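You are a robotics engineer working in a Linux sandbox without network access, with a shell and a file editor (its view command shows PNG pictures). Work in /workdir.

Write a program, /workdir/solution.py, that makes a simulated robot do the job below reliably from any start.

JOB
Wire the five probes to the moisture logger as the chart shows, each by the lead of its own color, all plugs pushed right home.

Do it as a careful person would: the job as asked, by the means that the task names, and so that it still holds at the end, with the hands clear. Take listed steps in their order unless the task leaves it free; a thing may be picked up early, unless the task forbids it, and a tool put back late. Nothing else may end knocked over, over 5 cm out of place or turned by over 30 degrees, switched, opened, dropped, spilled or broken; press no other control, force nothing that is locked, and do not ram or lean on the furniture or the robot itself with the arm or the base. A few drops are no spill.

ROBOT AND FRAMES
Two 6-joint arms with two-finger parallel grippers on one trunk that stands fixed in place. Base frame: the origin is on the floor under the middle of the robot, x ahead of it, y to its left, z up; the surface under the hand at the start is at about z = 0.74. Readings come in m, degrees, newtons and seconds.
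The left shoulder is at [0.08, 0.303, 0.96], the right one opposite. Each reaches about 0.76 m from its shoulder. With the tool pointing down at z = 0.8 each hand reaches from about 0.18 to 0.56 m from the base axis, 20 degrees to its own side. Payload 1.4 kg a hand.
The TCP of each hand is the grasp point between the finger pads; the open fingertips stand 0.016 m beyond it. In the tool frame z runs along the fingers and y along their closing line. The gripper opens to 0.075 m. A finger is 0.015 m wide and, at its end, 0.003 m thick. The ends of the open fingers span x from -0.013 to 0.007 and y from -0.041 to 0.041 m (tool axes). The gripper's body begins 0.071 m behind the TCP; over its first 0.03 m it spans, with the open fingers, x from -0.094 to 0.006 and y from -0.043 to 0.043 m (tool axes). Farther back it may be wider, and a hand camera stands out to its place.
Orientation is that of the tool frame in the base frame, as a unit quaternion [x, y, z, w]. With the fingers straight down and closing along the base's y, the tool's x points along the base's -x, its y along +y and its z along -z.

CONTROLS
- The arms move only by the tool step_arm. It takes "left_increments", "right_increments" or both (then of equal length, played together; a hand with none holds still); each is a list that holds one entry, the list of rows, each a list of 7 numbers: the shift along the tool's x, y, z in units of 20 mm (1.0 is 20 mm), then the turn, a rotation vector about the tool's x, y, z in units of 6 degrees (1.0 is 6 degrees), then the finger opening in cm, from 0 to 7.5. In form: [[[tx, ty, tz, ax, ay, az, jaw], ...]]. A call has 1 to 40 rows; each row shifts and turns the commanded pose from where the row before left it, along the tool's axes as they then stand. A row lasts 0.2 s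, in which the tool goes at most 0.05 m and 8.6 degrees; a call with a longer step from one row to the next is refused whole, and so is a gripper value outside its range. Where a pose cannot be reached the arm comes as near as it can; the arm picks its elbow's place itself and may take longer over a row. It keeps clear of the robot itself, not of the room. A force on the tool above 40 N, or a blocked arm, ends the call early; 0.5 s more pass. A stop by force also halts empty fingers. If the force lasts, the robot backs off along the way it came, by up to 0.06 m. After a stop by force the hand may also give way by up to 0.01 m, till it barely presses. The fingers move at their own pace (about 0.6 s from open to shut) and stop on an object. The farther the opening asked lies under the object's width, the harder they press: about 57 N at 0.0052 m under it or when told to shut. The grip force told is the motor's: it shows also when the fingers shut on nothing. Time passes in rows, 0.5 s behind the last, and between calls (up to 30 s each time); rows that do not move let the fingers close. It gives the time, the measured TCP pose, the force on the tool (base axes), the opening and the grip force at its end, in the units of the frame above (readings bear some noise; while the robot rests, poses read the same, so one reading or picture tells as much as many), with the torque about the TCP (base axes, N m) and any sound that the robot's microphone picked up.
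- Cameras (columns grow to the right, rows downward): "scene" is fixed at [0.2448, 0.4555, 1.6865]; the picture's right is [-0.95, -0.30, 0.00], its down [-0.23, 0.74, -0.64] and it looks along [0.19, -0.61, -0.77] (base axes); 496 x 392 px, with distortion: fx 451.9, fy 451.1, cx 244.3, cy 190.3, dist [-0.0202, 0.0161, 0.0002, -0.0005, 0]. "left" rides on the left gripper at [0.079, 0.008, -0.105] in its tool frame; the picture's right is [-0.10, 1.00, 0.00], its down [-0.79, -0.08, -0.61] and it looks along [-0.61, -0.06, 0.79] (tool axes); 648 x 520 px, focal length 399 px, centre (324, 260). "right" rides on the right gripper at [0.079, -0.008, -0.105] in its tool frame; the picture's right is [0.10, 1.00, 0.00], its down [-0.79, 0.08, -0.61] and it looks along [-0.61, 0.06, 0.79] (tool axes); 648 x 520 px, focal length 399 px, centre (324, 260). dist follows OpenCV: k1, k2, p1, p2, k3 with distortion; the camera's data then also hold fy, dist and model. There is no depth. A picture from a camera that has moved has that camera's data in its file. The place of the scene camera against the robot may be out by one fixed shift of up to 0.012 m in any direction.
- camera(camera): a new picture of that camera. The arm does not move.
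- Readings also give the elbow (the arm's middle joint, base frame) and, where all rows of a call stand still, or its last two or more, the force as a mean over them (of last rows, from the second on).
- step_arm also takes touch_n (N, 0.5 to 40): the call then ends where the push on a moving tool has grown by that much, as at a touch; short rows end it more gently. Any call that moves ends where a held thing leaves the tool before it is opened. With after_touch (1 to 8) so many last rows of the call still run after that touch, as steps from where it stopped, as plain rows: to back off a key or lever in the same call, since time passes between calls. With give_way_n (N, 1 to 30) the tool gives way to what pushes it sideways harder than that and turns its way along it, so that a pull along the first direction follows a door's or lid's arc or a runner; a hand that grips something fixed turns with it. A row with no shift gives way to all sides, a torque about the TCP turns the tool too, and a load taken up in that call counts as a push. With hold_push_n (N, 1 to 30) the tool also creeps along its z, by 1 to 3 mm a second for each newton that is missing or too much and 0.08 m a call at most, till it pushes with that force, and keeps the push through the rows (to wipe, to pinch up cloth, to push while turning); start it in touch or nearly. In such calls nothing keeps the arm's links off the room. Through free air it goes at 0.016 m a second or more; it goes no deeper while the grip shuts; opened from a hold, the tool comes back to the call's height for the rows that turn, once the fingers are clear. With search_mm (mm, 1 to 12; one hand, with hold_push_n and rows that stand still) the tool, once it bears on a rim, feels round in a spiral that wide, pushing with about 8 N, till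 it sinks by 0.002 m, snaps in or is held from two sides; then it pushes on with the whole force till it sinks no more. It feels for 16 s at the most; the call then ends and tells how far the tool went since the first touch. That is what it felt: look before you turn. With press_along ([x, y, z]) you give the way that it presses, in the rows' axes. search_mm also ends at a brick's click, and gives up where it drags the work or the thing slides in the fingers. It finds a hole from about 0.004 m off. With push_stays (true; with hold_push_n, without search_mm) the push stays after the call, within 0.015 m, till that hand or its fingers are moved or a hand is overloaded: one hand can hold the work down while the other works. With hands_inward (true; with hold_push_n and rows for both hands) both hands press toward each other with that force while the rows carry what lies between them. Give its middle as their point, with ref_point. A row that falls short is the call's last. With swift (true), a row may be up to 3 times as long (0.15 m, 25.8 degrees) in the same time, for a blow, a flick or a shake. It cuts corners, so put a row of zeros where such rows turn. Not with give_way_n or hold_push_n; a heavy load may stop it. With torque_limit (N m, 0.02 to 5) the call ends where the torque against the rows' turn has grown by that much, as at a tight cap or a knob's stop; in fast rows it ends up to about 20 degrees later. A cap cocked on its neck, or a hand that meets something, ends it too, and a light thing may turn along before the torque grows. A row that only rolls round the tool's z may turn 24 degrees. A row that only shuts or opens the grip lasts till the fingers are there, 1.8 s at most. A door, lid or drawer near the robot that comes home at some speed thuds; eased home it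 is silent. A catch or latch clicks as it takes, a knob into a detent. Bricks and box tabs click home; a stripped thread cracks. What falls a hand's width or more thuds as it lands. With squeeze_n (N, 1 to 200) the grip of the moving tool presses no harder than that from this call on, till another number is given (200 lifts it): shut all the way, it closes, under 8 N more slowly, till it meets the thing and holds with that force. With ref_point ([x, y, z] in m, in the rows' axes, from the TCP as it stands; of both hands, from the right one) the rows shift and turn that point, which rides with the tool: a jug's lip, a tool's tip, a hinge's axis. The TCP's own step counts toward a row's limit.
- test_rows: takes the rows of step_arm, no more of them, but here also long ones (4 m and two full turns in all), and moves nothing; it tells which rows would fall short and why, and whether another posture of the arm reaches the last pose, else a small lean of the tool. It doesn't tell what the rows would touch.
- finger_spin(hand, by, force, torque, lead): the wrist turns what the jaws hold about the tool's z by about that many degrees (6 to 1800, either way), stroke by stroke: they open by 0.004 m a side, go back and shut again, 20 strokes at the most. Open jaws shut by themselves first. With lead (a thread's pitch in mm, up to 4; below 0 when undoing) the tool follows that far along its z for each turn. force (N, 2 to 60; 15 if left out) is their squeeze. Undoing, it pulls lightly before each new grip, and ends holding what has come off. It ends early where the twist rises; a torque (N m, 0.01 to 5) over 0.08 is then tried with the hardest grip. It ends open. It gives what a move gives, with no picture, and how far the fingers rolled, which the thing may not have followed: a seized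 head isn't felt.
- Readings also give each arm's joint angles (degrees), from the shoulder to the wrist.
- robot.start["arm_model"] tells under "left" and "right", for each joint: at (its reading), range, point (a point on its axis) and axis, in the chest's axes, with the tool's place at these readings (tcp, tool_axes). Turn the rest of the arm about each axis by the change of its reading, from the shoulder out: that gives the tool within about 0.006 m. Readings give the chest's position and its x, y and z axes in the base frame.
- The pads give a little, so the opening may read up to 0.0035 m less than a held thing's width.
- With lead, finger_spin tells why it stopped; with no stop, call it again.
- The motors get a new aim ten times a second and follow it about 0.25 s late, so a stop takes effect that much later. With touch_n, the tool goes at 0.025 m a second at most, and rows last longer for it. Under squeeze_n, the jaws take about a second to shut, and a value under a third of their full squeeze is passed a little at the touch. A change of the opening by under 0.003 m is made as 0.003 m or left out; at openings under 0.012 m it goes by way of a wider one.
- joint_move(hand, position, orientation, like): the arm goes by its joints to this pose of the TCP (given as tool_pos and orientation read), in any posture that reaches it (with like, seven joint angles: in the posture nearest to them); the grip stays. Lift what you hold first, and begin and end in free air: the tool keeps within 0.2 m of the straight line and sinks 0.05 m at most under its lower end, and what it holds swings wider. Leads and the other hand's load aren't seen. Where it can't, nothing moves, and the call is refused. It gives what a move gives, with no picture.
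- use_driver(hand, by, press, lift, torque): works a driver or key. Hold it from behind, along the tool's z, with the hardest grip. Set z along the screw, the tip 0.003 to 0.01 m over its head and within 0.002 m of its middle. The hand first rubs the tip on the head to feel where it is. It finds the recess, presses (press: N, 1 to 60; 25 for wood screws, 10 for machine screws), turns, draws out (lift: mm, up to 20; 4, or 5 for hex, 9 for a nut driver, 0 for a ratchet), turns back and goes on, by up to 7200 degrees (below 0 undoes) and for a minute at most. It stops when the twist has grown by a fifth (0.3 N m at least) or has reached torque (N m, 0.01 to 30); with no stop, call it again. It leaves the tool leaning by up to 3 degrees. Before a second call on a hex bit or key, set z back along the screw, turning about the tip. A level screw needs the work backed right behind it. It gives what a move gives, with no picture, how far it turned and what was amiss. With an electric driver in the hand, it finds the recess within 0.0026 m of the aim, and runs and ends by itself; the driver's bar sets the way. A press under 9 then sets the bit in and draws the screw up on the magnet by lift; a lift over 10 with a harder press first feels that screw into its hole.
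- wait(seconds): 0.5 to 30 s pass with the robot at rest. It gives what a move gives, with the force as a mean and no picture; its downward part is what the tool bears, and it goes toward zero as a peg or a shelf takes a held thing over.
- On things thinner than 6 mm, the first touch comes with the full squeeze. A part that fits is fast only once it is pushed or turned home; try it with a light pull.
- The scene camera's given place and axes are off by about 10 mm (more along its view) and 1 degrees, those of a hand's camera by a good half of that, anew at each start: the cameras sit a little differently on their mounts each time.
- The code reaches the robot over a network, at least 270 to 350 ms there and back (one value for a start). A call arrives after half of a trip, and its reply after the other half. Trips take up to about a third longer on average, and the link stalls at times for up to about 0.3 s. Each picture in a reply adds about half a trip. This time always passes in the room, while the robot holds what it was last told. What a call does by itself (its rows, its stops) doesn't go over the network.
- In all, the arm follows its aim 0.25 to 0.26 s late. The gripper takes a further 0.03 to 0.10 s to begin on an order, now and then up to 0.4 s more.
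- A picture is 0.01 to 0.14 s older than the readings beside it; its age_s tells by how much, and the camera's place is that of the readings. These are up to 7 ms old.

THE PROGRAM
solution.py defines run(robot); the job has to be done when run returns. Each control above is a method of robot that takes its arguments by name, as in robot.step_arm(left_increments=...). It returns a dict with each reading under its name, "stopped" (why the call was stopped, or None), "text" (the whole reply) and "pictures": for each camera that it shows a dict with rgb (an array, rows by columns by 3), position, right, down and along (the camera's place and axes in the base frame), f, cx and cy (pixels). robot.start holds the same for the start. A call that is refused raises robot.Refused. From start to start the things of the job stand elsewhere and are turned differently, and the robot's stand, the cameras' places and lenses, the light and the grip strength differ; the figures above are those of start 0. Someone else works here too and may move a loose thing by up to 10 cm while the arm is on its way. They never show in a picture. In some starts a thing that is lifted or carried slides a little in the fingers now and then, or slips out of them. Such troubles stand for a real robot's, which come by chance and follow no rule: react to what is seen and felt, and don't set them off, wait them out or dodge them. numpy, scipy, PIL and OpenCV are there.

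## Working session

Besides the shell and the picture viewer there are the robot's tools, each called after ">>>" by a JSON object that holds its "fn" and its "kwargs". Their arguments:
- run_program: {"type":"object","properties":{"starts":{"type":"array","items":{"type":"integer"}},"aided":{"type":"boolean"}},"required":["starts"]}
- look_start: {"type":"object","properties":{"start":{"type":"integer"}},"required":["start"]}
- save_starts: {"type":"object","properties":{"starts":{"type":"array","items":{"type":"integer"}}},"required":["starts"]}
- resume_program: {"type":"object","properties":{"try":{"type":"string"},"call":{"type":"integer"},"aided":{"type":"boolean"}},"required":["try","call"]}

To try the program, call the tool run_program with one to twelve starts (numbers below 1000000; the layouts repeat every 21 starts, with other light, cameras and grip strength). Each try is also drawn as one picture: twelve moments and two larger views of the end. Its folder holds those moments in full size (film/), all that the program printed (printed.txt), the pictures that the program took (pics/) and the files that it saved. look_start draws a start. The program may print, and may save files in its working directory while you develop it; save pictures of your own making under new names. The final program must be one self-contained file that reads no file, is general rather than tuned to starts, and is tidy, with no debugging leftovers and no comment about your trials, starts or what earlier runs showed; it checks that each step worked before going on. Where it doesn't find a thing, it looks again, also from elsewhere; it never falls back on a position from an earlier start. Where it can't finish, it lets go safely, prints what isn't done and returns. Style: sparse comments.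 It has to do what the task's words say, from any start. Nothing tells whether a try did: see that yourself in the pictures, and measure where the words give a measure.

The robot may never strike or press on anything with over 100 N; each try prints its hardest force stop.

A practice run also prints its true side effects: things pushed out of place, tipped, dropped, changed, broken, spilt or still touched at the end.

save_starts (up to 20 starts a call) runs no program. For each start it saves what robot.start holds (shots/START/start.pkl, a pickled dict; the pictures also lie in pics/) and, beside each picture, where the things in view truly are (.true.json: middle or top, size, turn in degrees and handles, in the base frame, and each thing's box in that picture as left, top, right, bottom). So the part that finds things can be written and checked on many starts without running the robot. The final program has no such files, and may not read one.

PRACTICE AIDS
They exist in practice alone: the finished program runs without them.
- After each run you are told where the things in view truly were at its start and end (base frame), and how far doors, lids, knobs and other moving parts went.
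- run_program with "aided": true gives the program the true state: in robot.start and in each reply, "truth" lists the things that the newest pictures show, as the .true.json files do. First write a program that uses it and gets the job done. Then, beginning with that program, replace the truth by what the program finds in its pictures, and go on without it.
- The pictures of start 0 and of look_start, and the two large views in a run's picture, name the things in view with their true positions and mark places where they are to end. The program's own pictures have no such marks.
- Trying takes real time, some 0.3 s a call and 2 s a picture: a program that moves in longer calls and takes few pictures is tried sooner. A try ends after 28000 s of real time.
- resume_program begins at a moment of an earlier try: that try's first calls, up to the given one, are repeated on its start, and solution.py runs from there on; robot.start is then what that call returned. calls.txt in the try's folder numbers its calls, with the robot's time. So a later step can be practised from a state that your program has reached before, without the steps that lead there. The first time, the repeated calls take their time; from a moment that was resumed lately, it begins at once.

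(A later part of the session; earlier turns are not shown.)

```bash
cd /workdir && cat src/core.py src/dbg.py src/view.py src/arm.py
```

```text
import collections
import functools
import itertools

import cv2
import numpy as np
from scipy.optimize import least_squares
from scipy.sparse.csgraph import dijkstra, minimum_spanning_tree
from scipy.spatial import KDTree
from scipy.spatial.transform import Rotation as Rot

UP = np.array([0.0, 0.0, 1.0])
JOINTS = [0, 1, 3, 4, 5, 6]
LAG_RISING = np.radians([0.24, 1.07, 0.72, 0.64, 0.66, 0.53])
LAG_FALLING = np.radians([-0.28, -1.06, -1.1, -0.68, -0.66, -0.58])
BACKLASH = np.radians([0.2, 0, 0, 0, 0, 0])
STIFFNESS = np.array([80.0, 80, 80, 10, 10, 10])
# A finger in sections along the tool's z: z, x of its sloping flank, thickness.
FINGER = [(0.016, -0.004, 0.003), (0.0, -0.016, 0.006), (-0.03, -0.042, 0.016), (-0.054, -0.094, 0.028)]
FINGERTIPS = np.array([[0.0024, -0.0411, 0.016], [0.0024, 0.0411, 0.016]])

TABLE, PORT_Z, PROBE_TOP, SOCKET_Z = 0.74, 0.7853, 0.79, 0.81
PORT_PITCH, PORT_RADIUS, PORT_SETBACK, SOCKET_RADIUS = 0.0454, 0.0095, 0.004, 0.014
PLUG_RADIUS, PLUG_HALF, PIN_RADIUS, PIN_LENGTH = 0.0065, 0.0142, 0.002, 0.014
MAP_CORNER, MAP_SIZE, MAP_CELL = np.array([0.1, -1.1]), (230, 550), 0.004
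CORD_RADIUS, CORD_LENGTH, LEAD_LENGTH, LANE_STEP = 0.002, 0.426, 0.53, 0.025
PINCH, LEVER, STEEPEST = np.array([-0.001, 0.0, 0.0095]), 0.033, 66
HOVER, TRAVEL_Z, HOIST_Z = 0.06, 0.89, 1.39
COLOURS = ("blue", "green", "yellow", "white", "red")
ENDS = ("port", "probe")

Lay = collections.namedtuple("Lay", "cost poses roll line", defaults=[None] * 3)
Grasp = collections.namedtuple("Grasp", "cost arm centre axis part tilt opening angles which", defaults=[None] * 8)
# The parts by which a lead is taken; the neck is the raised cord just behind a plug.
Part = collections.namedtuple("Part", "radius height setback squeeze openings")
PLUG = Part(PLUG_RADIUS, PLUG_RADIUS, 0, 200, (0.0098, 0.0142))
NECK = Part(0.003, 0.006, 0.026, 12, (0.0008, 0.0142))
CORD = Part(CORD_RADIUS, CORD_RADIUS, 0, 8, (0.0008, 0.0052))


def unit(v):
    v = np.asarray(v, float)
    return v / max(np.linalg.norm(v), 1e-12)


def norm(v):
    return float(np.linalg.norm(v))


def turn(v):
    return cv2.Rodrigues(np.asarray(v, float))[0]


def turn_of(R):
    return Rot.from_matrix(R).as_rotvec()


def heading(deg):
    return np.array([np.cos(np.radians(deg)), np.sin(np.radians(deg)), 0.0])


def frame(z, x):
    """Axes with the given z and with x as near to the given one as can be."""
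    z = unit(z)
    x = unit(x - np.dot(x, z) * z)
    return np.column_stack([x, np.cross(z, x), z])


def wrap(angle):
    return (angle + np.pi) % (2 * np.pi) - np.pi


def flat(v):
    return np.asarray(v, float) * [1, 1, 0]


def at_height(p, z):
    return flat(p) + UP * z


def lengths(v):
    return np.linalg.norm(v, axis=-1)


def other(end):
    return ENDS[end == ENDS[0]]


def shortfall(value, wanted):
    return np.maximum(wanted - value, 0)


def distances(points, others):
    return KDTree(np.vstack([*others, [9, 9, 9]])).query(points)[0]


def circle(radius, count=36):
    angle = np.linspace(0, 2 * np.pi, count, endpoint=False)
    return radius * np.column_stack([np.cos(angle), np.sin(angle), 0 * angle])


def turns(axis, angles):
    return Rot.from_rotvec(np.multiply.outer(np.atleast_1d(angles), axis)).as_matrix()


class Kinematics:
    """A base yaw, three parallel pitch joints, a wrist yaw and a roll."""

    def __init__(self, start, side):
        model = start["arm_model"][side]
        chest = np.array(start["chest position"])
        self.at = np.radians(model["at"])[JOINTS]
        self.range = np.radians(model["range"])[JOINTS]
        self.point = np.array(model["point"])[JOINTS] + chest
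        self.axis = np.array([unit(model["axis"][k]) for k in JOINTS])
        self.tcp = np.array(model["tcp"]) + chest
        self.axes = Rot.from_matrix(np.array(model["tool_axes"]).T).as_matrix()
        wrist = self.point[5] + self.axis[5] * np.dot(self.point[4] - self.point[5], self.axis[5])
        self.wrist = self.axes.T @ (wrist - self.tcp)
        outward = np.cross(self.axis[1], UP)
        self.bearing = np.arctan2(outward[1], outward[0])
        chain = np.vstack([self.point[1:4], wrist]) - self.point[0]
        chain = chain @ outward - 1j * chain[:, 2]
        self.shoulder, self.links = chain[0], np.diff(chain)
        self.range[2] = self.at[2] - np.angle(self.links[1] / self.links[0]) + 0.35, self.range[2, 1] - 0.17
        self.range[4] += 0.2, -0.2
        self.pitch = np.arctan2(-self.axes[2, 2], self.axes[:, 2] @ outward)
        self.yaw = np.arcsin(self.axes[:, 2] @ self.axis[1])
        self.yaw_sign = np.sign(np.cross(self.axis[4], self.axes[:, 2]) @ self.axis[1])

    def forward(self, q):
        """The tool's position and axes, and a point on each joint's axis."""
        R, t = np.eye(3), np.zeros(3)
        points = np.empty((6, 3))
        for i, d in enumerate(q - self.at):
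            points[i] = R @ self.point[i] + t
            R = R @ turn(self.axis[i] * d)
            t = points[i] - R @ self.point[i]
        return R @ self.tcp + t, R @ self.axes, points

    def inverse(self, p, R):
        """Joint angles for one pose or many; the elbow is straight where the arm is too short."""
        single = np.ndim(R) == 2 and np.ndim(p) == 1
        R = np.reshape(R, (-1, 3, 3))
        w = p + R @ self.wrist - self.point[0]
        R = np.broadcast_to(R, (len(w), 3, 3))
        z = R[:, :, 2]
        bearing = np.arctan2(w[:, 1], w[:, 0])
        c, s = np.cos(bearing), np.sin(bearing)
        pitch = wrap(np.arctan2(-z[:, 2], z[:, 0] * c + z[:, 1] * s) - self.pitch)
        upper, fore, last = self.links
        span = np.hypot(w[:, 0], w[:, 1]) - 1j * w[:, 2] - self.shoulder - last * np.exp(1j * pitch)
        cosine = (abs(span) ** 2 - abs(upper) ** 2 - abs(fore) ** 2) / (2 * abs(upper * fore))
        elbow = np.arccos(np.clip(cosine, -1, 1)) - np.angle(fore / upper)
        lift = np.angle(span / (upper + fore * np.exp(1j * elbow)))
        yaw = (np.arcsin(np.clip(z[:, 1] * c - z[:, 0] * s, -1, 1)) - self.yaw) * self.yaw_sign
        swivel = wrap(bearing - self.bearing)
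        rest = (turns(UP, swivel) @ turns(self.axis[1], pitch) @ turns(self.axis[4], yaw)).transpose(0, 2, 1)
        roll = Rot.from_matrix(rest @ R @ self.axes.T).as_rotvec() @ self.axis[5]
        q = np.column_stack([swivel * self.axis[0, 2], lift, elbow, pitch - lift - elbow, yaw, roll])
        q = wrap(q + self.at)
        return q[0] if single else q

    def margin(self, q):
        """Degrees to the nearest joint stop; a straight elbow and a sideways wrist count as stops."""
        return np.degrees(np.minimum(q - self.range[:, 0], self.range[:, 1] - q)).min(axis=-1)


import os, pickle, time
np.set_printoptions(precision=1,suppress=True,linewidth=250)
_LOG=open('log.txt','w') if not globals().get('OFFLINE') else None
_N=[0,0]
PARAM={}#PARAM
RESUME=PARAM.get('resume')
VIEWS=[]
TRUTH={}
def log(*a):
    print(*a,file=_LOG,flush=True)
class Spy:
    def __init__(s,robot): s.r=robot; s.start=robot.start; s.Refused=robot.Refused
    def __getattr__(s,name):
        def f(**k):
            _N[0]+=1
            if _N[0]>PARAM.get('limit',1500): raise SystemError('limit')
            r=getattr(s.r,name)(**k)
            if name=='step_arm': _N[1]=_N[0]
            if name=='step_arm' and PARAM.get('scene',9999)<=_N[0]:
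                c=s.r.camera(camera='scene'); cv2.imwrite(f'sc{_N[0]}.png',c['pictures']['scene']['rgb'][...,2::-1]); log('  scene',_N[0],[(t['name'],t['centre']) for t in c.get('truth',[]) if PARAM['only'][0] in t['name']])
            if name=='camera' and k['camera']!='scene':
                s.last=r; TRUTH['now']=r.get('truth',[]); TRUTH['pic']=r['pictures'][k['camera']]
            return r
        return f
def trace(x,reply=None):
    if reply is None:
        x.n=_N[0]; x.truth=TRUTH.get('now'); x.picture=TRUTH.get('pic')
        VIEWS.append(dict(n=x.n,side=x.arm.side,opening=x.opening,errors=x.arm.errors.copy(),truth=x.truth,q=x.q,held=x.held,picture={k:v for k,v in x.picture.items() if k!='rgb'}))
        log(f'#{_N[0]} pic',x.arm.side,'p',x.p*1000)
    else:
        extra=[l for l in reply['text'].split('\n') if not any(w in l[:24] for w in ('t:','_tool_pos','_orientation','_ft_','_opening','_finger','_joint','_elbow','chest','_mean','joints allow','stops so')) or l.startswith('stopped')]
        log(f'#{_N[0]}',x.side,'t',reply['t'],'p',1000*x.pose()[0],'lag',np.degrees(x.kin.inverse(*x.aim)-x.q),'F',np.array(reply[x.side+'_ft_force']),'open',round(x.opening*1000,1),reply[x.side+'_finger_force'],'elbow',reply[x.side+'_joint angles'][3],round(np.degrees(x.q[2]),1),extra or '')
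def dump(job):
    pickle.dump(dict(views=VIEWS,start={k:v for k,v in job.robot.start.items()},errors={a.side:a.errors for a in job.arms},mounts={a.side:a.mount for a in job.arms},bench={k:v for k,v in job.bench.__dict__.items()}),open('state.pkl','wb'))
def true_plugs(view,colour):
    out=[]
    for t in view.truth or []:
        if t['name']==colour+' probe plug': out.append(t)
    return out
def true_held(view,colour):
    T=true_plugs(view,colour)
    if not T: return ''
    t=min(T,key=lambda t:norm(np.array(t['centre'])-view.p))
    return f"true {t['centre']} tilt {t['tilt']} yaw {t['yaw']}"
def checkpoint(job):
    log('CHECKPOINT',_N[1])
    pickle.dump(dict(start=dict(job.robot.start),n=_N[1],busy=job.busy and job.busy.side,bench=job.bench.__dict__,arms=[{k:v for k,v in a.__dict__.items() if k not in ('robot','kin')} for a in job.arms]),open(f'ck{_N[1]}.pkl','wb'))
def restore(robot):
    S=pickle.load(open(RESUME,'rb')); spy=Spy(robot); spy.start=S['start']; job=Job(spy); _N[0]=_N[1]=S['n']
    job.bench.__dict__.update(S['bench'])
    if PARAM.get('only'): job.order=lambda:[c for c in PARAM['only'] if job.open_ends(c)]; job.verify=lambda:None
    for a,d in zip(job.arms,S['arms']):
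        a.__dict__.update(d)
        if a.side==S['busy']: job.busy=a
    return job
def true_alpha(view,colour):
    T=true_plugs(view,colour)
    if not T: return ''
    t=min(T,key=lambda t:norm(np.array(t['centre'])-view.p))
    A=np.arange(-30,130,0.5); ax=np.column_stack([np.sin(np.radians(A)),0*A,np.cos(np.radians(A))])
    tilt=np.degrees(np.arccos(-(ax@view.R.T)[:,2])); tilt=np.minimum(tilt,180-tilt); e=abs(tilt-t['tilt'])
    k=[i for i in range(1,len(A)-1) if e[i]<=e[i-1] and e[i]<e[i+1] and e[i]<3]
    return 'TRUE '+'/'.join('%.0f'%A[i] for i in k)
def true_all(view,colour,job):
    T=view.truth or []
    lg=[t for t in T if 'logger' in t['name']]
    if lg and view.arm is job.nearest(job.bench.ports()[2]): TRUTH['off']=flat(job.bench.boxes()[0][0]-lg[0]['centre'])
    return 'TRUE '+' '.join(str((np.array(t['centre'])+TRUTH.get('off',0))*1000)+str(t['tilt']) for t in true_plugs(view,colour))


class View:
    """A picture of a hand camera, placed by that arm's calibration."""

    def __init__(self, picture, arm):
        self.arm, self.q, self.opening, self.held = arm, arm.q + arm.slack, arm.opening, arm.held
        self.rgb = np.ascontiguousarray(picture["rgb"][..., :3])
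        self.focal, self.centre = float(picture["f"]), np.array([picture["cx"], picture["cy"]], float)
        self.size = np.array(self.rgb.shape[1::-1])
        self.tone = np.log(cv2.GaussianBlur(self.rgb.astype(np.float32), (0, 0), 0.7) + 8)
        self.warm, self.cool = self.tone[..., 0] - self.tone[..., 1], self.tone[..., 2] - self.tone[..., 1]
        self.bright = self.tone.max(axis=2)
        self.table = (self.warm < -0.17) & (self.cool > -0.3) & (self.cool < 0.12)
        self.level = np.median(self.bright[self.table]) if self.table.any() else 4.5
        self.place()

    def place(self):
        self.p, self.R = self.arm.pose(self.q)
        self.origin, self.axes = self.arm.eye(self.p, self.R)
        hidden = np.zeros(self.rgb.shape[:2], np.uint8)
        parts = [[(x, y, z) for x in (0.007, -0.094) for y in (-0.09, 0.09) for z in (-0.054, -0.1)]]
        for sign in (-1, 1):
            cuts = [[(x, sign * (self.opening / 2 + y), z) for x in (0.007, flank) for y in (0, thick + 0.002)]
                    for z, flank, thick in FINGER]
            parts += [a + b for a, b in zip(cuts, cuts[1:])]
        if self.held is not None:
            tip, axis = self.held[:2]
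            ring = circle(1.0, 12) @ frame(axis, np.array([0.0, 1, 0])).T
            for radius, ends in ((PIN_RADIUS, (0, PIN_LENGTH)), (PLUG_RADIUS, (PIN_LENGTH, 0.06))):
                parts.append(np.vstack([tip - end * axis + radius * ring for end in ends]))
        for part in parts:
            cv2.fillConvexPoly(hidden, cv2.convexHull(np.int32(self.project(self.p + np.array(part) @ self.R.T))), 1)
        self.free = cv2.dilate(hidden, np.ones((5, 5), np.uint8)) == 0

    def project(self, points):
        c = (points - self.origin) @ self.axes
        return c[..., :2] / np.maximum(c[..., 2:], 1e-3) * self.focal + self.centre

    def rays(self, uv):
        return (np.asarray(uv, float) - self.centre) / self.focal @ self.axes[:, :2].T + self.axes[:, 2]

    def on_plane(self, uv, z):
        d = self.rays(uv)
        return self.origin + d * (z - self.origin[2]) / np.minimum(d[..., 2:], -1e-3)

    def inside(self, uv, margin=0):
        return np.all((uv >= margin) & (uv < self.size - 1 - margin), axis=-1)

    def shows(self, points):
        uv = self.project(points)
        return self.inside(uv, 2) & (sample(self.free, uv) > 0.5)

    def shade(self, colour):
        """An image that is above zero where the picture has that colour."""
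        warm, cool = self.warm, self.cool
        if colour == "white":
            terms = [0.2 - abs(warm), 0.2 - abs(cool + 0.04), self.bright - self.level - 0.2]
        else:
            terms = {"blue": [cool - 0.25], "green": [-cool - 0.3, -warm - 0.25], "red": [warm - 0.45, cool + 0.45],
                     "yellow": [-cool - 0.42, warm + 0.2, 0.27 - warm],
                     "wood": [warm - 0.15, -cool - 0.15]}[colour]
        return np.min(terms, axis=0)

    def tint(self, colour):
        """An image that goes evenly from 0 on the table to about 1 on a lead of that colour."""
        if colour == "white":
            return 0.8 * (self.bright - self.level) + 1.2 * (self.warm + 0.37)
        if colour == "red":
            return (self.warm + 0.37) / 1.4
        return (self.cool + 0.06) / {"blue": 0.65, "green": -0.55, "yellow": -0.8}[colour]

    def from_above(self, z, cell=0.001):
        """Points of a level grid under the camera, and where each lies in the picture."""
        half = 1.25 * max(self.origin[2] - z, 0.02)
        steps = np.arange(-half, half, cell)
        points = np.dstack(np.meshgrid(steps, steps, [0.0], indexing="ij")) + at_height(self.origin, z)
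        return points, self.project(points)


def camera_axes(picture):
    return Rot.from_matrix(np.column_stack([picture[k] for k in ("right", "down", "along")])).as_matrix()


def sample(image, uv):
    places = np.clip(uv, -9, 9999).astype(np.float32).reshape(-1, 2)
    grid = np.resize(places, (max(-(-len(places) // 1000), 1), 1000, 2))
    out = cv2.remap(np.float32(image), grid, None, cv2.INTER_LINEAR, borderMode=cv2.BORDER_REPLICATE)
    return out.reshape((-1,) + image.shape[2:])[:len(places)].reshape(np.shape(uv)[:-1] + image.shape[2:])


def peaks(score, least, size):
    score = np.float32(score)
    return np.nonzero((score > least) & (score == cv2.dilate(score, np.ones((size, size), np.uint8))))


def hoop(*radii):
    n = max(radii)
    kernel = np.zeros((2 * n + 1, 2 * n + 1), np.uint8)
    for radius in radii:
        kernel[tuple(np.rint(circle(radius, 24)[:, :2].T + n).astype(int))] = 1
    return kernel


def fit_outline(view, image, outline, x, spread, reaches=(6, 3, 2), least=0.1):
    """Move a model until its outline lies on edges of the image.

    outline(x) gives points of the outline and points just outside them, where the image is lower;
    spread is how far each of the model's numbers may be off. Returns x and which points lie on an edge.
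    """
    x = first = np.array(x, float)
    for reach in reaches:
        uv, outer = (view.project(points) for points in outline(x))
        normal = (outer - uv) / np.maximum(lengths(outer - uv), 1e-9)[:, None]
        steps = np.arange(-reach - 1, reach + 1.01, 0.5)
        profile = sample(image, uv[:, None] + steps[:, None] * normal[:, None])
        drop = profile[:, :-4] - profile[:, 4:]
        weight = np.maximum(drop - 0.7 * drop.max(axis=1, keepdims=True), 0) ** 2 + 1e-12
        weight *= np.abs(np.arange(drop.shape[1]) - drop.argmax(axis=1)[:, None]) <= 3
        shift = weight @ steps[2:-2] / weight.sum(axis=1)
        seen = (drop.max(axis=1) > least) & view.inside(uv, 3)
        edge = np.sum(uv * normal, axis=1) + shift

        def misses(y):
            return np.sum(view.project(outline(y)[0]) * normal, axis=1) - edge

        x = least_squares(lambda y: np.r_[misses(y)[seen], (y - first) / spread], x, x_scale=spread,
                          loss="cauchy", f_scale=max(0.6, reach / 4), max_nfev=12).x
    return x, seen & (np.abs(misses(x)) < 1.0)


class Arm:
    """One arm. Its poses are true ones: the readings as corrected by the calibration."""

    def __init__(self, robot, side):
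        self.robot, self.side = robot, side
        self.sign = 1 if side == "left" else -1
        self.kin = Kinematics(robot.start, side)
        self.base = flat(self.kin.point[0])
        self.errors, self.slack, self.snapped = np.zeros(15), np.zeros(6), False
        self.read(robot.start)
        self.aim = self.told
        self.jaw, self.mount, self.held, self.tether = 7.5, None, None, None

    def read(self, reply):
        side = self.side
        self.told = np.array(reply[side + "_tool_pos"]), Rot.from_quat(reply[side + "_orientation"]).as_matrix()
        self.q = self.kin.inverse(*self.told)
        self.flipped = np.radians(reply[side + "_joint angles"][3]) < self.kin.range[2, 0] - 0.35
        self.opening = reply[side + "_opening"]
        self.snapped = self.snapped or "snap" in reply["text"]

    def pose(self, q=None):
        p, R, _ = self.kin.forward((self.q + self.slack if q is None else q) + self.errors[:6])
        return p + self.errors[12:], R

    def eye(self, p, R):
        return p + R @ (self.mount[0] + self.errors[6:9]), R @ turn(self.errors[9:12]) @ self.mount[1]

    def joints(self, p, R):
        return self.kin.inverse(p - self.errors[12:], R) - self.errors[:6]

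    def margin(self, p, R):
        return self.kin.margin(self.joints(p, R))

    def upright(self, p, toward, lean=0.0):
        """Fingers down, the camera to one side, then leant so that the fingers point away from the base."""
        return turn(np.cross(unit(flat(p) - self.base), UP) * np.radians(lean)) @ frame(-UP, toward)

    def look(self):
        picture = self.robot.camera(camera=self.side)["pictures"][self.side]
        if self.mount is None:
            p, R = self.told
            self.mount = R.T @ (picture["position"] - p), R.T @ camera_axes(picture)
        view = View(picture, self)
        trace(view)
        return view

    def play(self, track, rest=2, **options):
        """Command a row of joint angles, as finely as the rows ask. False if the arm was stopped."""
        poses, last = [], self.kin.inverse(*self.aim)
        for q in track:
            probe = [self.kin.forward(last + (q - last) * u)[:2] for u in np.linspace(0, 1, 9)]
            need = max(max(norm(b[0] - a[0]) / 0.036, np.degrees(norm(turn_of(a[1].T @ b[1]))) / 7)
                       for a, b in zip(probe, probe[1:]))
            count = max(int(np.ceil(8 * need)), 1)
            poses += [self.kin.forward(last + (q - last) * k / count)[:2] for k in range(1, count + 1)]
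            last = q
        poses += (poses[-1:] or [self.aim]) * rest
        for k in range(0, len(poses), 40):
            rows = []
            for p, R in poses[k:k + 40]:
                shift, spin = self.aim[1].T @ (p - self.aim[0]), np.degrees(turn_of(self.aim[1].T @ R))
                rows.append([float(v) for v in (*shift / 0.02, *spin / 6, self.jaw)])
                self.aim = p, R
            reply = self.robot.step_arm(**{self.side + "_increments": [rows]}, **options)
            self.read(reply)
            trace(self, reply)
            lag = self.kin.inverse(*self.aim) - self.q
            self.slack = np.where(abs(lag) > np.radians(0.15), -BACKLASH * np.sign(lag), self.slack)
            if reply["stopped"] or "out of reach" in reply["text"] or self.flipped:
                self.settle()
                return False
        return True

    def settle(self):
        """Make the commanded pose known again, with the elbow up, after a call that ended early."""
        q = np.clip(self.q, *self.kin.range.T)
        p, R = self.aim = self.kin.forward(q)[:2]
        try:
            self.read(self.robot.joint_move(hand=self.side, position=p.tolist(), like=np.insert(np.degrees(q), 2, 0).tolist(),
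                                            orientation=Rot.from_matrix(R).as_quat().tolist()))
        except self.robot.Refused as refusal:
            log('! refused', refusal)
            self.aim = self.told

    def leading(self, track):
        """The aims that bring the joints, which lag by their friction, along a track."""
        aims, q, aim = [], self.q + self.slack, self.kin.inverse(*self.aim)
        for target in track:
            moves = np.abs(target - q) > np.radians(0.08)
            aim = np.where(moves, target + np.where(target > q, LAG_RISING + BACKLASH, LAG_FALLING - BACKLASH), aim)
            q = np.where(moves, target, q)
            aims.append(aim)
        return aims

    def line(self, start, end, step):
        (p0, R0), (p1, R1) = start, end
        spin = turn_of(R0.T @ R1)
        count = int(np.ceil(max(norm(p1 - p0) / step, np.degrees(norm(spin)) / 6, 1)))
        return [(p0 + (p1 - p0) * k / count, R0 @ turn(spin * k / count)) for k in range(1, count + 1)]

    def follow(self, poses, rest=2):
        track = [self.joints(*pose) for pose in poses]
        return self.play(self.leading([q for q in track if self.kin.margin(q) > -3]), rest)

    def move(self, p, R=None, step=0.025, rest=2):
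        now = self.pose()
        return self.follow(self.line(now, (p, now[1] if R is None else R), step), rest)

    def travel(self, p, R):
        """Go up, across above all that stands on the table, and down; higher where a held lead would hang slack."""
        def raised(p, R):
            rise = max(TRAVEL_Z - hand_at(p, R, self.opening)[:, 2].min(), 0)
            lifts = [rise]
            if self.tether is not None:
                taut = self.tether[2] + np.sqrt(max(0.3 ** 2 - norm(flat(p - self.tether)) ** 2, 0))
                lifts = np.linspace(max(min(taut, 1.06) - p[2], rise), rise, 4)
            inward = unit(self.base - flat(p))
            places = np.array([p + lift * UP + k * rise * inward for k in np.arange(0, 1.01, 0.1) for lift in lifts])
            return places[np.minimum(self.margin(places, R), 2).argmax()], R

        now = self.pose()
        first, last = raised(*now), raised(p, R)
        track = np.linspace(self.joints(*first), self.joints(*last), 40)
        if self.kin.margin(track[-1]) < -3:
            return False
        count = np.degrees(np.abs(track[-1] - track[0]) * [1.5, 1.5, 1.5, 1, 1, 1]).max() / 6
        across = [raised(*self.pose(q)) for q in np.linspace(track[0], track[-1], int(count) + 2)[1:]]
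        return self.follow(self.line(now, first, 0.03) + across + self.line(last, (p, R), 0.025))

    def inch(self, step, rows=1):
        """Turn joints by small angles against their friction; the others get an aim that leaves them where they are."""
        lag = np.where(step > 0, LAG_RISING, LAG_FALLING)
        lead = (self.kin.inverse(*self.aim) - self.q) / lag
        lead = lag * np.where(lead > 0.4, np.minimum(lead, 2), 0.9)
        aim = np.where(abs(step) > 0.001, step + lead + BACKLASH * np.sign(step) + self.slack, (LAG_RISING + LAG_FALLING) / 2)
        return self.play([self.q + aim - step * rest for rest in np.linspace(0, 1, rows)[::-1]])

    def tip(self, pose=None):
        """The tip of the held plug, or else of the fingers."""
        p, R = pose or self.pose()
        return p + R @ (FINGERTIPS.mean(axis=0) if self.held is None else self.held[0])

    def jacobian(self):
        p, R, points = self.kin.forward(self.q)
        axes = np.array([turn_of(self.kin.forward(self.q + 1e-3 * step)[1] @ R.T) for step in np.eye(6)]) / 1e-3
        return np.cross(axes, self.tip((p, R)) - points).T

    def rise(self, height):
        """Move the tip up or down by the shoulder alone, along an arc that friction cannot bend."""
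        z = self.tip()[2]
        self.inch(np.eye(6)[1] * height / self.jacobian()[2, 1])
        return self.tip()[2] - z

    def touch_down(self, z, known):
        """Lower the held tip onto a surface at about that height, or at just that height if it is known."""
        self.rise(z - 0.003 - self.tip()[2])
        for _ in range(6):
            if (known and self.tip()[2] < z + 0.0006) or self.rise(-0.004) > -0.002:
                break

    def steer(self, target):
        """Move the held tip by the wrist alone onto the shoulder's arc through the target."""
        for _ in range(4):
            step, jacobian = np.zeros(6), self.jacobian()
            step[3:5] = np.linalg.solve(jacobian[:, [1, 3, 4]], target - self.tip())[1:]
            log('  steer', np.degrees(step[3:5] * 10))
            if norm(jacobian @ step) < 0.0004:
                break
            self.inch(np.clip(step, -0.04, 0.04), 4)

    def press(self, force, rows=1, q=None):
        """Aim the joints so far beyond where they stand that the held tip bears with this force."""
        spring = force @ self.jacobian() / STIFFNESS
        q = self.q if q is None else q
        aim = q + spring + np.clip(2 * spring + 10 * (q - self.q), LAG_FALLING, LAG_RISING)
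        return self.play(np.linspace(self.kin.inverse(*self.aim), aim, rows + 1)[1:], 1)

    def grip(self, jaw, rest=1, **options):
        self.jaw = jaw
        return self.play([], rest, **options)

    def holds(self, part=NECK):
        return part.openings[0] < self.opening < part.openings[1]
```

```bash
cd /workdir && cat src/see.py
```

```text
def find_fingertips(views):
    """The pixels of the open fingertips: what is never table in any of the pictures is finger."""
    warm = np.min([cv2.GaussianBlur(view.warm, (0, 0), 0.8) for view in views], axis=0)
    tips = []
    for left, root in ((150, 130), (370, 470)):
        part = warm[150:300, left:left + 130]
        mask = np.uint8(part > (np.median(part[:15]) + np.median(warm[310:340, root:root + 30])) / 2)
        count, labels, stats, _ = cv2.connectedComponentsWithStats(
            cv2.morphologyEx(mask, cv2.MORPH_OPEN, np.ones((3, 3))))
        if count < 2:
            return None
        v, u = np.nonzero(labels == 1 + stats[1:, 4].argmax())
        tips.append([left + u[v < v.min() + 5].mean(), 150 + v.min()])
    tips = np.array(tips)
    return tips if tips[:, 1].min() > 152 and 180 < norm(tips[0] - tips[1]) < 285 else None


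def find_rings(view):
    """The pixels of the middles of the free ports: grey discs on black."""
    points, uv = view.from_above(PORT_Z)
    grey = view.tone.mean(axis=2)
    plan = sample(grey, uv)
    score = cv2.erode(plan * view.shows(points), hoop(6)) - cv2.dilate(plan, hoop(13))
    found = []
    for centre in points[peaks(cv2.GaussianBlur(score, (0, 0), 1), 0.2, 15)]:
        def outline(x):
            stretch = np.array([[1 + x[2], x[4], 0], [x[4], 1 + x[3], 0], [0, 0, 1]])
            return [centre + flat(x[:3]) + circle(PORT_RADIUS * k) @ stretch for k in (1, 1.01)]

        x, good = fit_outline(view, grey, outline, np.zeros(5), np.array([0.005, 0.005, 0.2, 0.2, 0.1]), (4, 2))
        if good.mean() > 0.75:
            found.append(view.project(centre + flat(x[:3])))
    return np.reshape(found, (-1, 2))


def find_sockets(view):
    """The colour and the pixel of each free socket: an evenly coloured disc with a dark hole."""
    points, uv = view.from_above(SOCKET_Z)
    plan = sample(view.bright, uv)
    low, high = cv2.erode(plan, hoop(6, 10)), cv2.dilate(plan, hoop(6, 10))
    depth = np.maximum(low - cv2.GaussianBlur(plan, (0, 0), 0.8), 0) * (high - low < 0.3) * view.shows(points)
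    found = []
    for i, j in zip(*peaks(depth, 0.12, 15)):
        rim = view.project(points[i, j] + circle(0.008, 12))
        colours = [c for c in COLOURS if np.mean(sample(view.shade(c), rim) > 0) > 0.8]
        near = np.s_[max(i - 3, 0):i + 4, max(j - 3, 0):j + 4]
        if colours:
            found.append((colours[0], np.average(uv[near].reshape(-1, 2), axis=0, weights=depth[near].ravel())))
    return found


def row_of_ports(points):
    """Which of the points are five in a row at the ports' pitch, from the robot's left to its right."""
    for first, last in itertools.permutations(points, 2):
        if first[1] > last[1] and abs(norm(last - first) / (4 * PORT_PITCH) - 1) < 0.15:
            gaps = lengths(np.linspace(first, last, 5)[:, None] - points)
            if gaps.min(axis=1).max() < 0.006:
                return gaps.argmin(axis=1)
    return None


def marks_on(view, centre, axis, along, across=(0,)):
    """Pixels of a grid, given in mm along and across rods, as these face the camera."""
    side = np.cross(axis, centre - view.origin)
    side /= lengths(side)[..., None]
    grid = np.array(list(itertools.product(along, across))) / 1000
    return view.project(centre[..., None, :] + grid[:, :1] * axis[..., None, :] + grid[:, 1:] * side[..., None, :])


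def plug_likeness(view, colour, centre, axis):
    """How well the body of a plug at each of these poses fills a patch of its colour: up to 2."""
    tint = view.tint(colour)
    core = marks_on(view, centre, axis, (-10, -5, 0, 5, 10))
    full = np.maximum(sample(tint, core).mean(axis=-1, keepdims=True), 0.6)

    def share(along, across):
        return np.clip(3 * sample(tint, marks_on(view, centre, axis, along, across)) / full - 1, 0, 1).mean(axis=-1)

    body = share((-12, -6, 0, 6, 12), (-4.5, 0, 4.5)) * np.minimum(
        1.6 * np.mean(sample(view.shade(colour), core) > 0, axis=-1), 1)
    return body + 0.5 * (1 - share((-10, 0, 10), (-9, 9))) + 0.5 * (1 - share((-19, 19), (-5, 5)))


def cylinder_outline(view, centre, axis, radius, half, ends=(-1, 1)):
    sight = centre - view.origin
    across = unit(np.cross(axis, sight))
    bulge = np.cross(axis, across) * np.sign(sight @ axis)
    edge = [(centre + s * half * axis + k * radius * across, k * across)
            for s in np.linspace(-0.85, 0.85, 8) for k in (-1, 1)]
    edge += [(centre + k * half * axis + radius * (np.cos(a) * across + k * np.sin(a) * bulge), k * axis)
             for a in np.radians(np.linspace(40, 140, 8)) for k in ends]
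    points, outward = np.array(edge).transpose(1, 0, 2)
    return points, points + 1e-4 * outward


def find_plugs(view, colour, bench, z=TABLE + PLUG_RADIUS):
    """The middle, the heading of the pin and the score of each plug that lies level at that height."""
    tint = view.tint(colour)
    width = cv2.distanceTransform(np.uint8((view.shade(colour) > -0.05) & (tint > 0.45)), cv2.DIST_L2, 5)
    v, u = peaks(width * view.free, 2, 3)
    points = view.on_plane(np.column_stack([u, v]), z)
    depth = (points - view.origin) @ view.axes[:, 2]
    radius = width[v, u] * depth / view.focal
    inland = colour != "white" or bench.mapped(bench.ground, points) > 0.006
    points = points[(radius > 0.0036) & (radius < 0.016) & (depth < 0.5) & inland & bench.in_sight(view, points)][:1500]
    axes = circle(1.0, 36)
    centres = points[:, None, None] + np.array([-0.005, 0, 0.005])[:, None, None] * axes
    centres, axes = centres.reshape(-1, 3), np.broadcast_to(axes, centres.shape).reshape(-1, 3)
    score = plug_likeness(view, colour, centres, axes)
    centres, axes, score = centres[score > 1.5], axes[score > 1.5], score[score > 1.5]
    relief, body, pin = (sample(view.bright, marks_on(view, centres, axes, along))
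                         for along in ((-22, -20, -18), (-5, 0, 5), (20, 22, 24)))
    score += 0.5 * np.clip((np.minimum(body.mean(axis=1), pin.mean(axis=1)) - relief.min(axis=1)) / 0.8, 0, 1)
    if colour == "white":
        score -= np.maximum(0.4 - sample(view.table, marks_on(view, centres, axes, (-15, 0, 15), (-13, 13))).mean(axis=1), 0)
    found = []
    while len(score) and score.max() > 2.2 and len(found) < 4:
        centre, axis = centres[score.argmax()], axes[score.argmax()]

        def plug(x):
            return centre + flat(x[:3]) + x[3] * (view.origin - centre) / (view.origin - centre)[2], turn(UP * x[2]) @ axis

        x, good = fit_outline(view, np.clip(tint, 0.1, 0.9),
                              lambda x: cylinder_outline(view, *plug(x), PLUG_RADIUS, PLUG_HALF),
                              np.zeros(4), np.array([0.003, 0.003, 0.15, 0.006]), (5, 3, 2))
        if good.mean() > 0.36 and view.shows(centre + np.outer([-0.022, 0, 0.022], axis)).all():
            found.append((centre + flat(x[:3]), plug(x)[1], score.max(), good.mean()))
        offset = centres - centre
        score[(abs(offset @ axis) < 0.028) & (abs(offset @ np.cross(UP, axis)) < 0.01)] = 0
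    return found


def merge_plugs(views, colour, bench):
    """The plugs that these pictures agree on, the surest first."""
    seen = [(centre, axis, (score - 2.1) * (0.3 + edges) * (unit(view.origin - centre)[2] / norm(view.origin - centre)) ** 2)
            for view in views for centre, axis, score, edges in find_plugs(view, colour, bench)]
    centres, axes, weights = (np.array(part) for part in zip(*seen)) if seen else np.zeros((3, 0))
    plugs = []
    while weights.any() and len(plugs) < 2:
        close = lengths(centres[:, None] - centres) < 0.012
        group = close[(close @ weights).argmax()]
        best = (weights * group).argmax()
        plugs.append((centres[best], axes[best] * np.sign((weights * group) @ axes @ axes[best])))
        weights[group | (lengths(centres - centres[best]) > LEAD_LENGTH)] = 0
    return plugs


def cord_mask(view, colour):
    """The pixels of thin lines of that colour."""
    shade = view.shade(colour)
    image, least = (view.bright, 0.3) if colour == "white" else (shade, 0.1)
    thin = cv2.morphologyEx(image, cv2.MORPH_TOPHAT, cv2.getStructuringElement(cv2.MORPH_ELLIPSE, (15, 15))) > least
    return cv2.morphologyEx(np.uint8(thin & (shade > 0.02) & view.free), cv2.MORPH_OPEN, np.ones((2, 2)))


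def find_cord(views, colour, bench, top=0.93, least=1.0):
    """Points of a cord in space: on each ray through it, the place that the other pictures agree on."""
    masks = [cord_mask(view, colour) for view in views]
    gaps = [cv2.distanceTransform(1 - mask, cv2.DIST_L2, 5) for mask in masks]
    cloud = [np.zeros((0, 3))]
    for view, mask in zip(views, masks):
        uv = np.argwhere(mask)[np.argsort(-cv2.GaussianBlur(np.float32(mask), (0, 0), 2)[mask > 0]), ::-1]
        uv = uv[np.unique(uv // 5, axis=0, return_index=True)[1]]
        points = view.on_plane(uv[:, None], np.arange(TABLE - 0.004, top, 0.003)[:, None])
        others = [(second, gap) for second, gap in zip(views, gaps) if second is not view]
        fits = [second.shows(points) * np.maximum(
            1 - sample(gap, second.project(points)) * lengths(points - second.origin) / second.focal / 0.004, -1)
            for second, gap in others]
        score = sum((np.maximum(fit, 0) for fit in fits), 0 * points[..., 0])
        likely = score > 0.8 * least
        for (second, _), fit in zip(others, fits):
            score[likely] += np.minimum(fit[likely], 0) * bench.in_sight(second, points[likely])
        score[likely] *= bench.in_sight(view, points[likely])
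        score[:, 1:-1] = (score[:, :-2] + 2 * score[:, 1:-1] + score[:, 2:]) / 4
        best = points[np.arange(len(uv)), score.argmax(axis=1)]
        cloud.append(best[(score.max(axis=1) > least) & (lengths(best - view.origin) < 0.6)])
    return np.vstack(cloud)


def trace_cord(cloud, anchor):
    """The points of a cloud that make up one cord, its direction at each, and the way along it to each.

    The way counts from the anchor, or without one from an end.
    """
    nodes, axes, tree = [], [], KDTree(cloud)
    for point in cloud[np.unique(np.rint(cloud / 0.006), axis=0, return_index=True)[1]]:
        near = cloud[tree.query_ball_point(point, 0.014)]
        spread, directions = np.linalg.eigh(np.cov(near.T)) if len(near) > 9 else (np.zeros(3), None)
        if spread[2] > max(3 * spread[1], 0.005 ** 2):
            axes.append(directions[:, 2])
            nodes.append(near.mean(axis=0) + axes[-1] * (axes[-1] @ (point - near.mean(axis=0))))
    if len(nodes) < 5:
        return np.zeros((0, 3)), np.zeros((0, 3)), np.zeros(0)
    count, nodes = len(nodes), np.array(nodes + [anchor] * (anchor is not None))
    gaps = lengths(nodes[:, None] - nodes)
    links = np.where(gaps < 0.014, gaps, minimum_spanning_tree(gaps * (gaps < (0.05 if anchor is None else 0.1))).toarray())
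    ways = dijkstra(links, directed=False)
    ways[ways > CORD_LENGTH + 0.04] = -1
    way = ways[ways.max(axis=1).argmax() if anchor is None else -1, :count]
    return nodes[:count][way >= 0], np.array(axes)[way >= 0], way[way >= 0]


def cord_shift(view, colour, points, across):
    """How far these points of a cord must move across to lie on it in the picture, or None if it is not there."""
    shifts = np.arange(-0.018, 0.0181, 0.0005)
    uv = view.project(points + np.multiply.outer(shifts, across)[:, None])
    score = sample(cv2.GaussianBlur(np.float32(cord_mask(view, colour)), (0, 0), 2), uv).mean(axis=1) - 12 * abs(shifts)
    return shifts[score.argmax()] if score.max() > 0.25 else None


def crowding(view, centre, axis):
    """How much of the room for a finger beside a plug is taken up by cords."""
    grid = np.array(list(itertools.product(np.linspace(-0.011, 0.007, 7), np.linspace(0.009, 0.017, 5), [0])))
    marks = at_height(centre, TABLE + CORD_RADIUS) + np.array([grid, grid * [1, -1, 1]]) @ frame(UP, axis).T
    beside = abs((marks - centre) @ unit(np.cross(axis, centre - view.origin))) > PLUG_RADIUS + 0.002
    cords = np.max([cord_mask(view, colour) for colour in COLOURS], axis=0)
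    return np.mean(sample(cords, view.project(marks)) * beside, axis=1).max()


def read_chart(view):
    """The index of each colour's port. The rows run from port 1 down to port 5, each led by a disc of its colour."""
    coloured, discs = [colour for colour in COLOURS if colour != "white"], []
    for colour in coloured:
        width = cv2.distanceTransform(np.uint8((view.shade(colour) > 0) & view.free), cv2.DIST_L2, 5)
        v, u = peaks(cv2.GaussianBlur(width, (0, 0), 1.5), 5, 15)
        discs.append(sorted(zip(u, v, width[v, u]), key=lambda disc: -disc[2])[:5])
    best = -np.inf, None
    for choice in map(np.array, itertools.product(*discs)):
        rays, radius = view.rays(choice[:, :2]), choice[:, 2].mean()
        order = np.argsort(-rays[:, 2] / lengths(rays))
        for gap in range(5) if choice[:, 2].min() > 0.75 * radius else ():
            rows = np.delete(np.arange(5), gap)
            step, first = np.polyfit(rows, choice[order, :2], 1)
            if lengths(first + np.outer(rows, step) - choice[order, :2]).max() < 0.3 * radius < norm(step) / 7 < radius / 2:
                white = sample(view.tone.min(axis=2), first + gap * step + circle(0.5 * radius, 12)[:, :2]).min()
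                if white > best[0]:
                    best = white, {"white": gap, **{coloured[k]: int(row) for k, row in zip(order, rows)}}
    return best[1]


def held_likeness(view, colour, centre, axis):
    """How well the edges of the body, the strain relief and the pin lie on edges of the picture."""
    across = np.cross(axis, centre - view.origin)
    across /= lengths(across)[:, None]
    near = np.cross(axis, across)
    tail_first = np.sum(axis * (centre - view.origin), axis=1) > 0

    def drop(image, inner, outer, angles):
        marks = [(a, r * np.cos(t), r * np.sin(t)) for a, r in (inner, outer) for t in np.radians(angles)]
        values = sample(image, view.project(centre[:, None] + np.array(marks) / 1000 @ np.stack([axis, near, across], axis=1)))
        return values[:, :len(angles)] - values[:, len(angles):]

    def fit(edges):
        return sum(weight * np.tanh(drop(*edge) / scale).mean(axis=1) for *edge, scale, weight in edges)

    tint, light = np.clip(view.tint(colour), 0, 1), np.log(np.exp(view.bright) - 5)
    arc, wide = np.arange(-50, 51, 20), np.arange(-90, 91, 30)
    from_behind = [(tint, (13.5, 6.5), (14.9, 6.5), arc, 0.4, 3), (light, (-13.8, 4.5), (-14.8, 3.6), arc, 0.7, 2),
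                   (light, (-24.2, 2.3), (-22.8, 2.6), wide, 0.7, 1.5)]
    from_ahead = [(tint, (13.5, 6.5), (14.9, 6.5), 180 + arc, 0.4, 3), (tint, (-13.5, 6.5), (-14.9, 6.5), arc, 0.4, 2),
                  (light, (-24.2, 2.3), (-22.8, 2.6), wide, 0.7, 1.5)]
    sides = [(tint, (a, 6), (a, 7), (-90, 90), 0.4, 0.7) for a in (-8, 0, 6, 12)]
    sides += [(light, (a, r + 0.5), (a, r - 0.5), (-90, 90), 0.7, 0.5) for a, r in ((-19, 3.3), (-22.5, 2.8))]
    pin = np.hstack([drop(view.tone, *edge) for edge in (((28, 0), (29.4, 0), (0,)), ((27.2, 1), (28.3, 1.8), (-90, 90)),
                                                         ((25, 1.5), (25, 2.5), (-90, 90)))])
    return np.where(tail_first, fit(from_behind), fit(from_ahead) - 0.5) + fit(sides) + 1.5 * np.tanh(lengths(pin) / 0.4).mean(axis=1)


def find_held(view, colour, least=-10, most=120):
    """The tip, the axis (in the tool's axes) and the score of a plug held between these angles to the fingers, or None."""
    def plugs(x):
        axis = np.column_stack([np.sin(x[:, 0]), 0 * x[:, 0], np.cos(x[:, 0])])
        return PINCH + x[:, 1:2] * axis + x[:, 2:] * [0, 1, 0], axis

    def best(*ranges):
        x = np.array(list(itertools.product(*ranges)))
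        centre, axis = plugs(x)
        score = held_likeness(view, colour, view.p + centre @ view.R.T, axis @ view.R.T)
        return x[score > score.max() - 0.02].mean(axis=0), score.max()

    angles, shifts = np.radians(np.arange(least, most + 1)), np.arange(-0.009, 0.013, 0.0003)
    x, _ = best(angles[::3], shifts[::2], [-0.0006, 0.0006])
    x, _ = best(x[:1], x[1:2], np.linspace(-0.0015, 0.0015, 21))
    x, score = best(angles, shifts, x[2:])
    (centre,), (axis,) = plugs(x[None])
    log('  held', view.n, colour, 'alpha', np.degrees(x[0]).round(1), x[1:3] * 1000, 'score', np.round(score, 1), true_alpha(view, colour))
    return (centre + (PLUG_HALF + PIN_LENGTH) * axis, axis, score) if score > np.interp(x[0], [1.0, 1.3], [6.7, 4.5]) else None


def angle_of(plug):
    return np.degrees(np.arctan2(plug[1][0], plug[1][2]))


def level_grid(centre, yaw, half, cell):
    a, b = np.meshgrid(*(np.arange(-round(h / cell), round(h / cell) + 1) * cell for h in half), indexing="ij")
    return centre + a[..., None] * heading(yaw) + b[..., None] * heading(yaw + 90)


def pattern(view, points, window=True):
    """The fine detail that a picture shows on a level grid, and how far each place of it counts."""
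    plan = sample(view.tone, view.project(points))
    seen = cv2.GaussianBlur(np.float32(cv2.erode(np.uint8(view.shows(points)), np.ones((7, 7))) * window), (0, 0), 1.5)
    detail = cv2.GaussianBlur(plan, (0, 0), 1) - cv2.GaussianBlur(plan, (0, 0), 2.5)
    return detail * (seen / np.hypot(lengths(detail), 0.08))[..., None], seen


def hole_pattern(view, hole, half, radius=np.inf):
    """The pattern round a hole, without the coloured cords that hang over a port."""
    grid = level_grid(hole, 0, (half, half), 0.0003)
    window = lengths(grid - hole) < radius
    if hole[2] < PROBE_TOP:
        coloured = np.max([view.shade(colour) for colour in COLOURS if colour != "white"], axis=0) > 0.15
        window &= cv2.dilate(sample(coloured, view.project(grid)), np.ones((15, 15))) < 0.5
    return pattern(view, grid, window)


def match(wide, patch):
    """How well a pattern fits in a wider one, and by how many cells it then lies off the middle."""
    def product(a, b):
        return cv2.matchTemplate(np.float32(a), np.float32(b), cv2.TM_CCORR)

    energy = np.sum(patch[0] ** 2, axis=2)
    shared = product(wide[1] ** 2, energy) + 0.1 * energy.sum()
    score = product(wide[0], patch[0]) / np.sqrt(shared * (abs(product(np.sum(wide[0] ** 2, axis=2), patch[1] ** 2)) + 0.1 * shared))
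    i, j = np.add(np.unravel_index(score[1:-1, 1:-1].argmax(), np.subtract(score.shape, 2)), 1)
    fine = [np.clip((c - a) / max(4 * b - 2 * a - 2 * c, 1e-9), -1, 1) for a, b, c in (score[i - 1:i + 2, j], score[i, j - 1:j + 2])]
    return score[i, j], np.array([i, j]) + fine - np.array(score.shape) // 2


def find_hole(view, guess, reach):
    """The middle of the dark spot nearest to the guess, on the guess's level, or None."""
    points = level_grid(guess, 0, (reach + 0.004,) * 2, 0.0003)
    plan = cv2.GaussianBlur(sample(view.bright, view.project(points)), (0, 0), 1)
    seen = cv2.erode(np.uint8(view.shows(points)), hoop(9)) * (lengths(points - guess) < reach)
    depth = (cv2.erode(plan, hoop(9)) - cv2.dilate(plan, hoop(1, 3))) * seen
    if depth.max() < 0.25:
        return None
    near = lengths(points - points[np.unravel_index(depth.argmax(), depth.shape)]) < 0.0028
    dark = np.maximum(np.median(plan[near]) / 2 + plan[near].min() / 2 + 0.1 - plan[near], 0)
    return np.average(points[near], axis=0, weights=dark)
```

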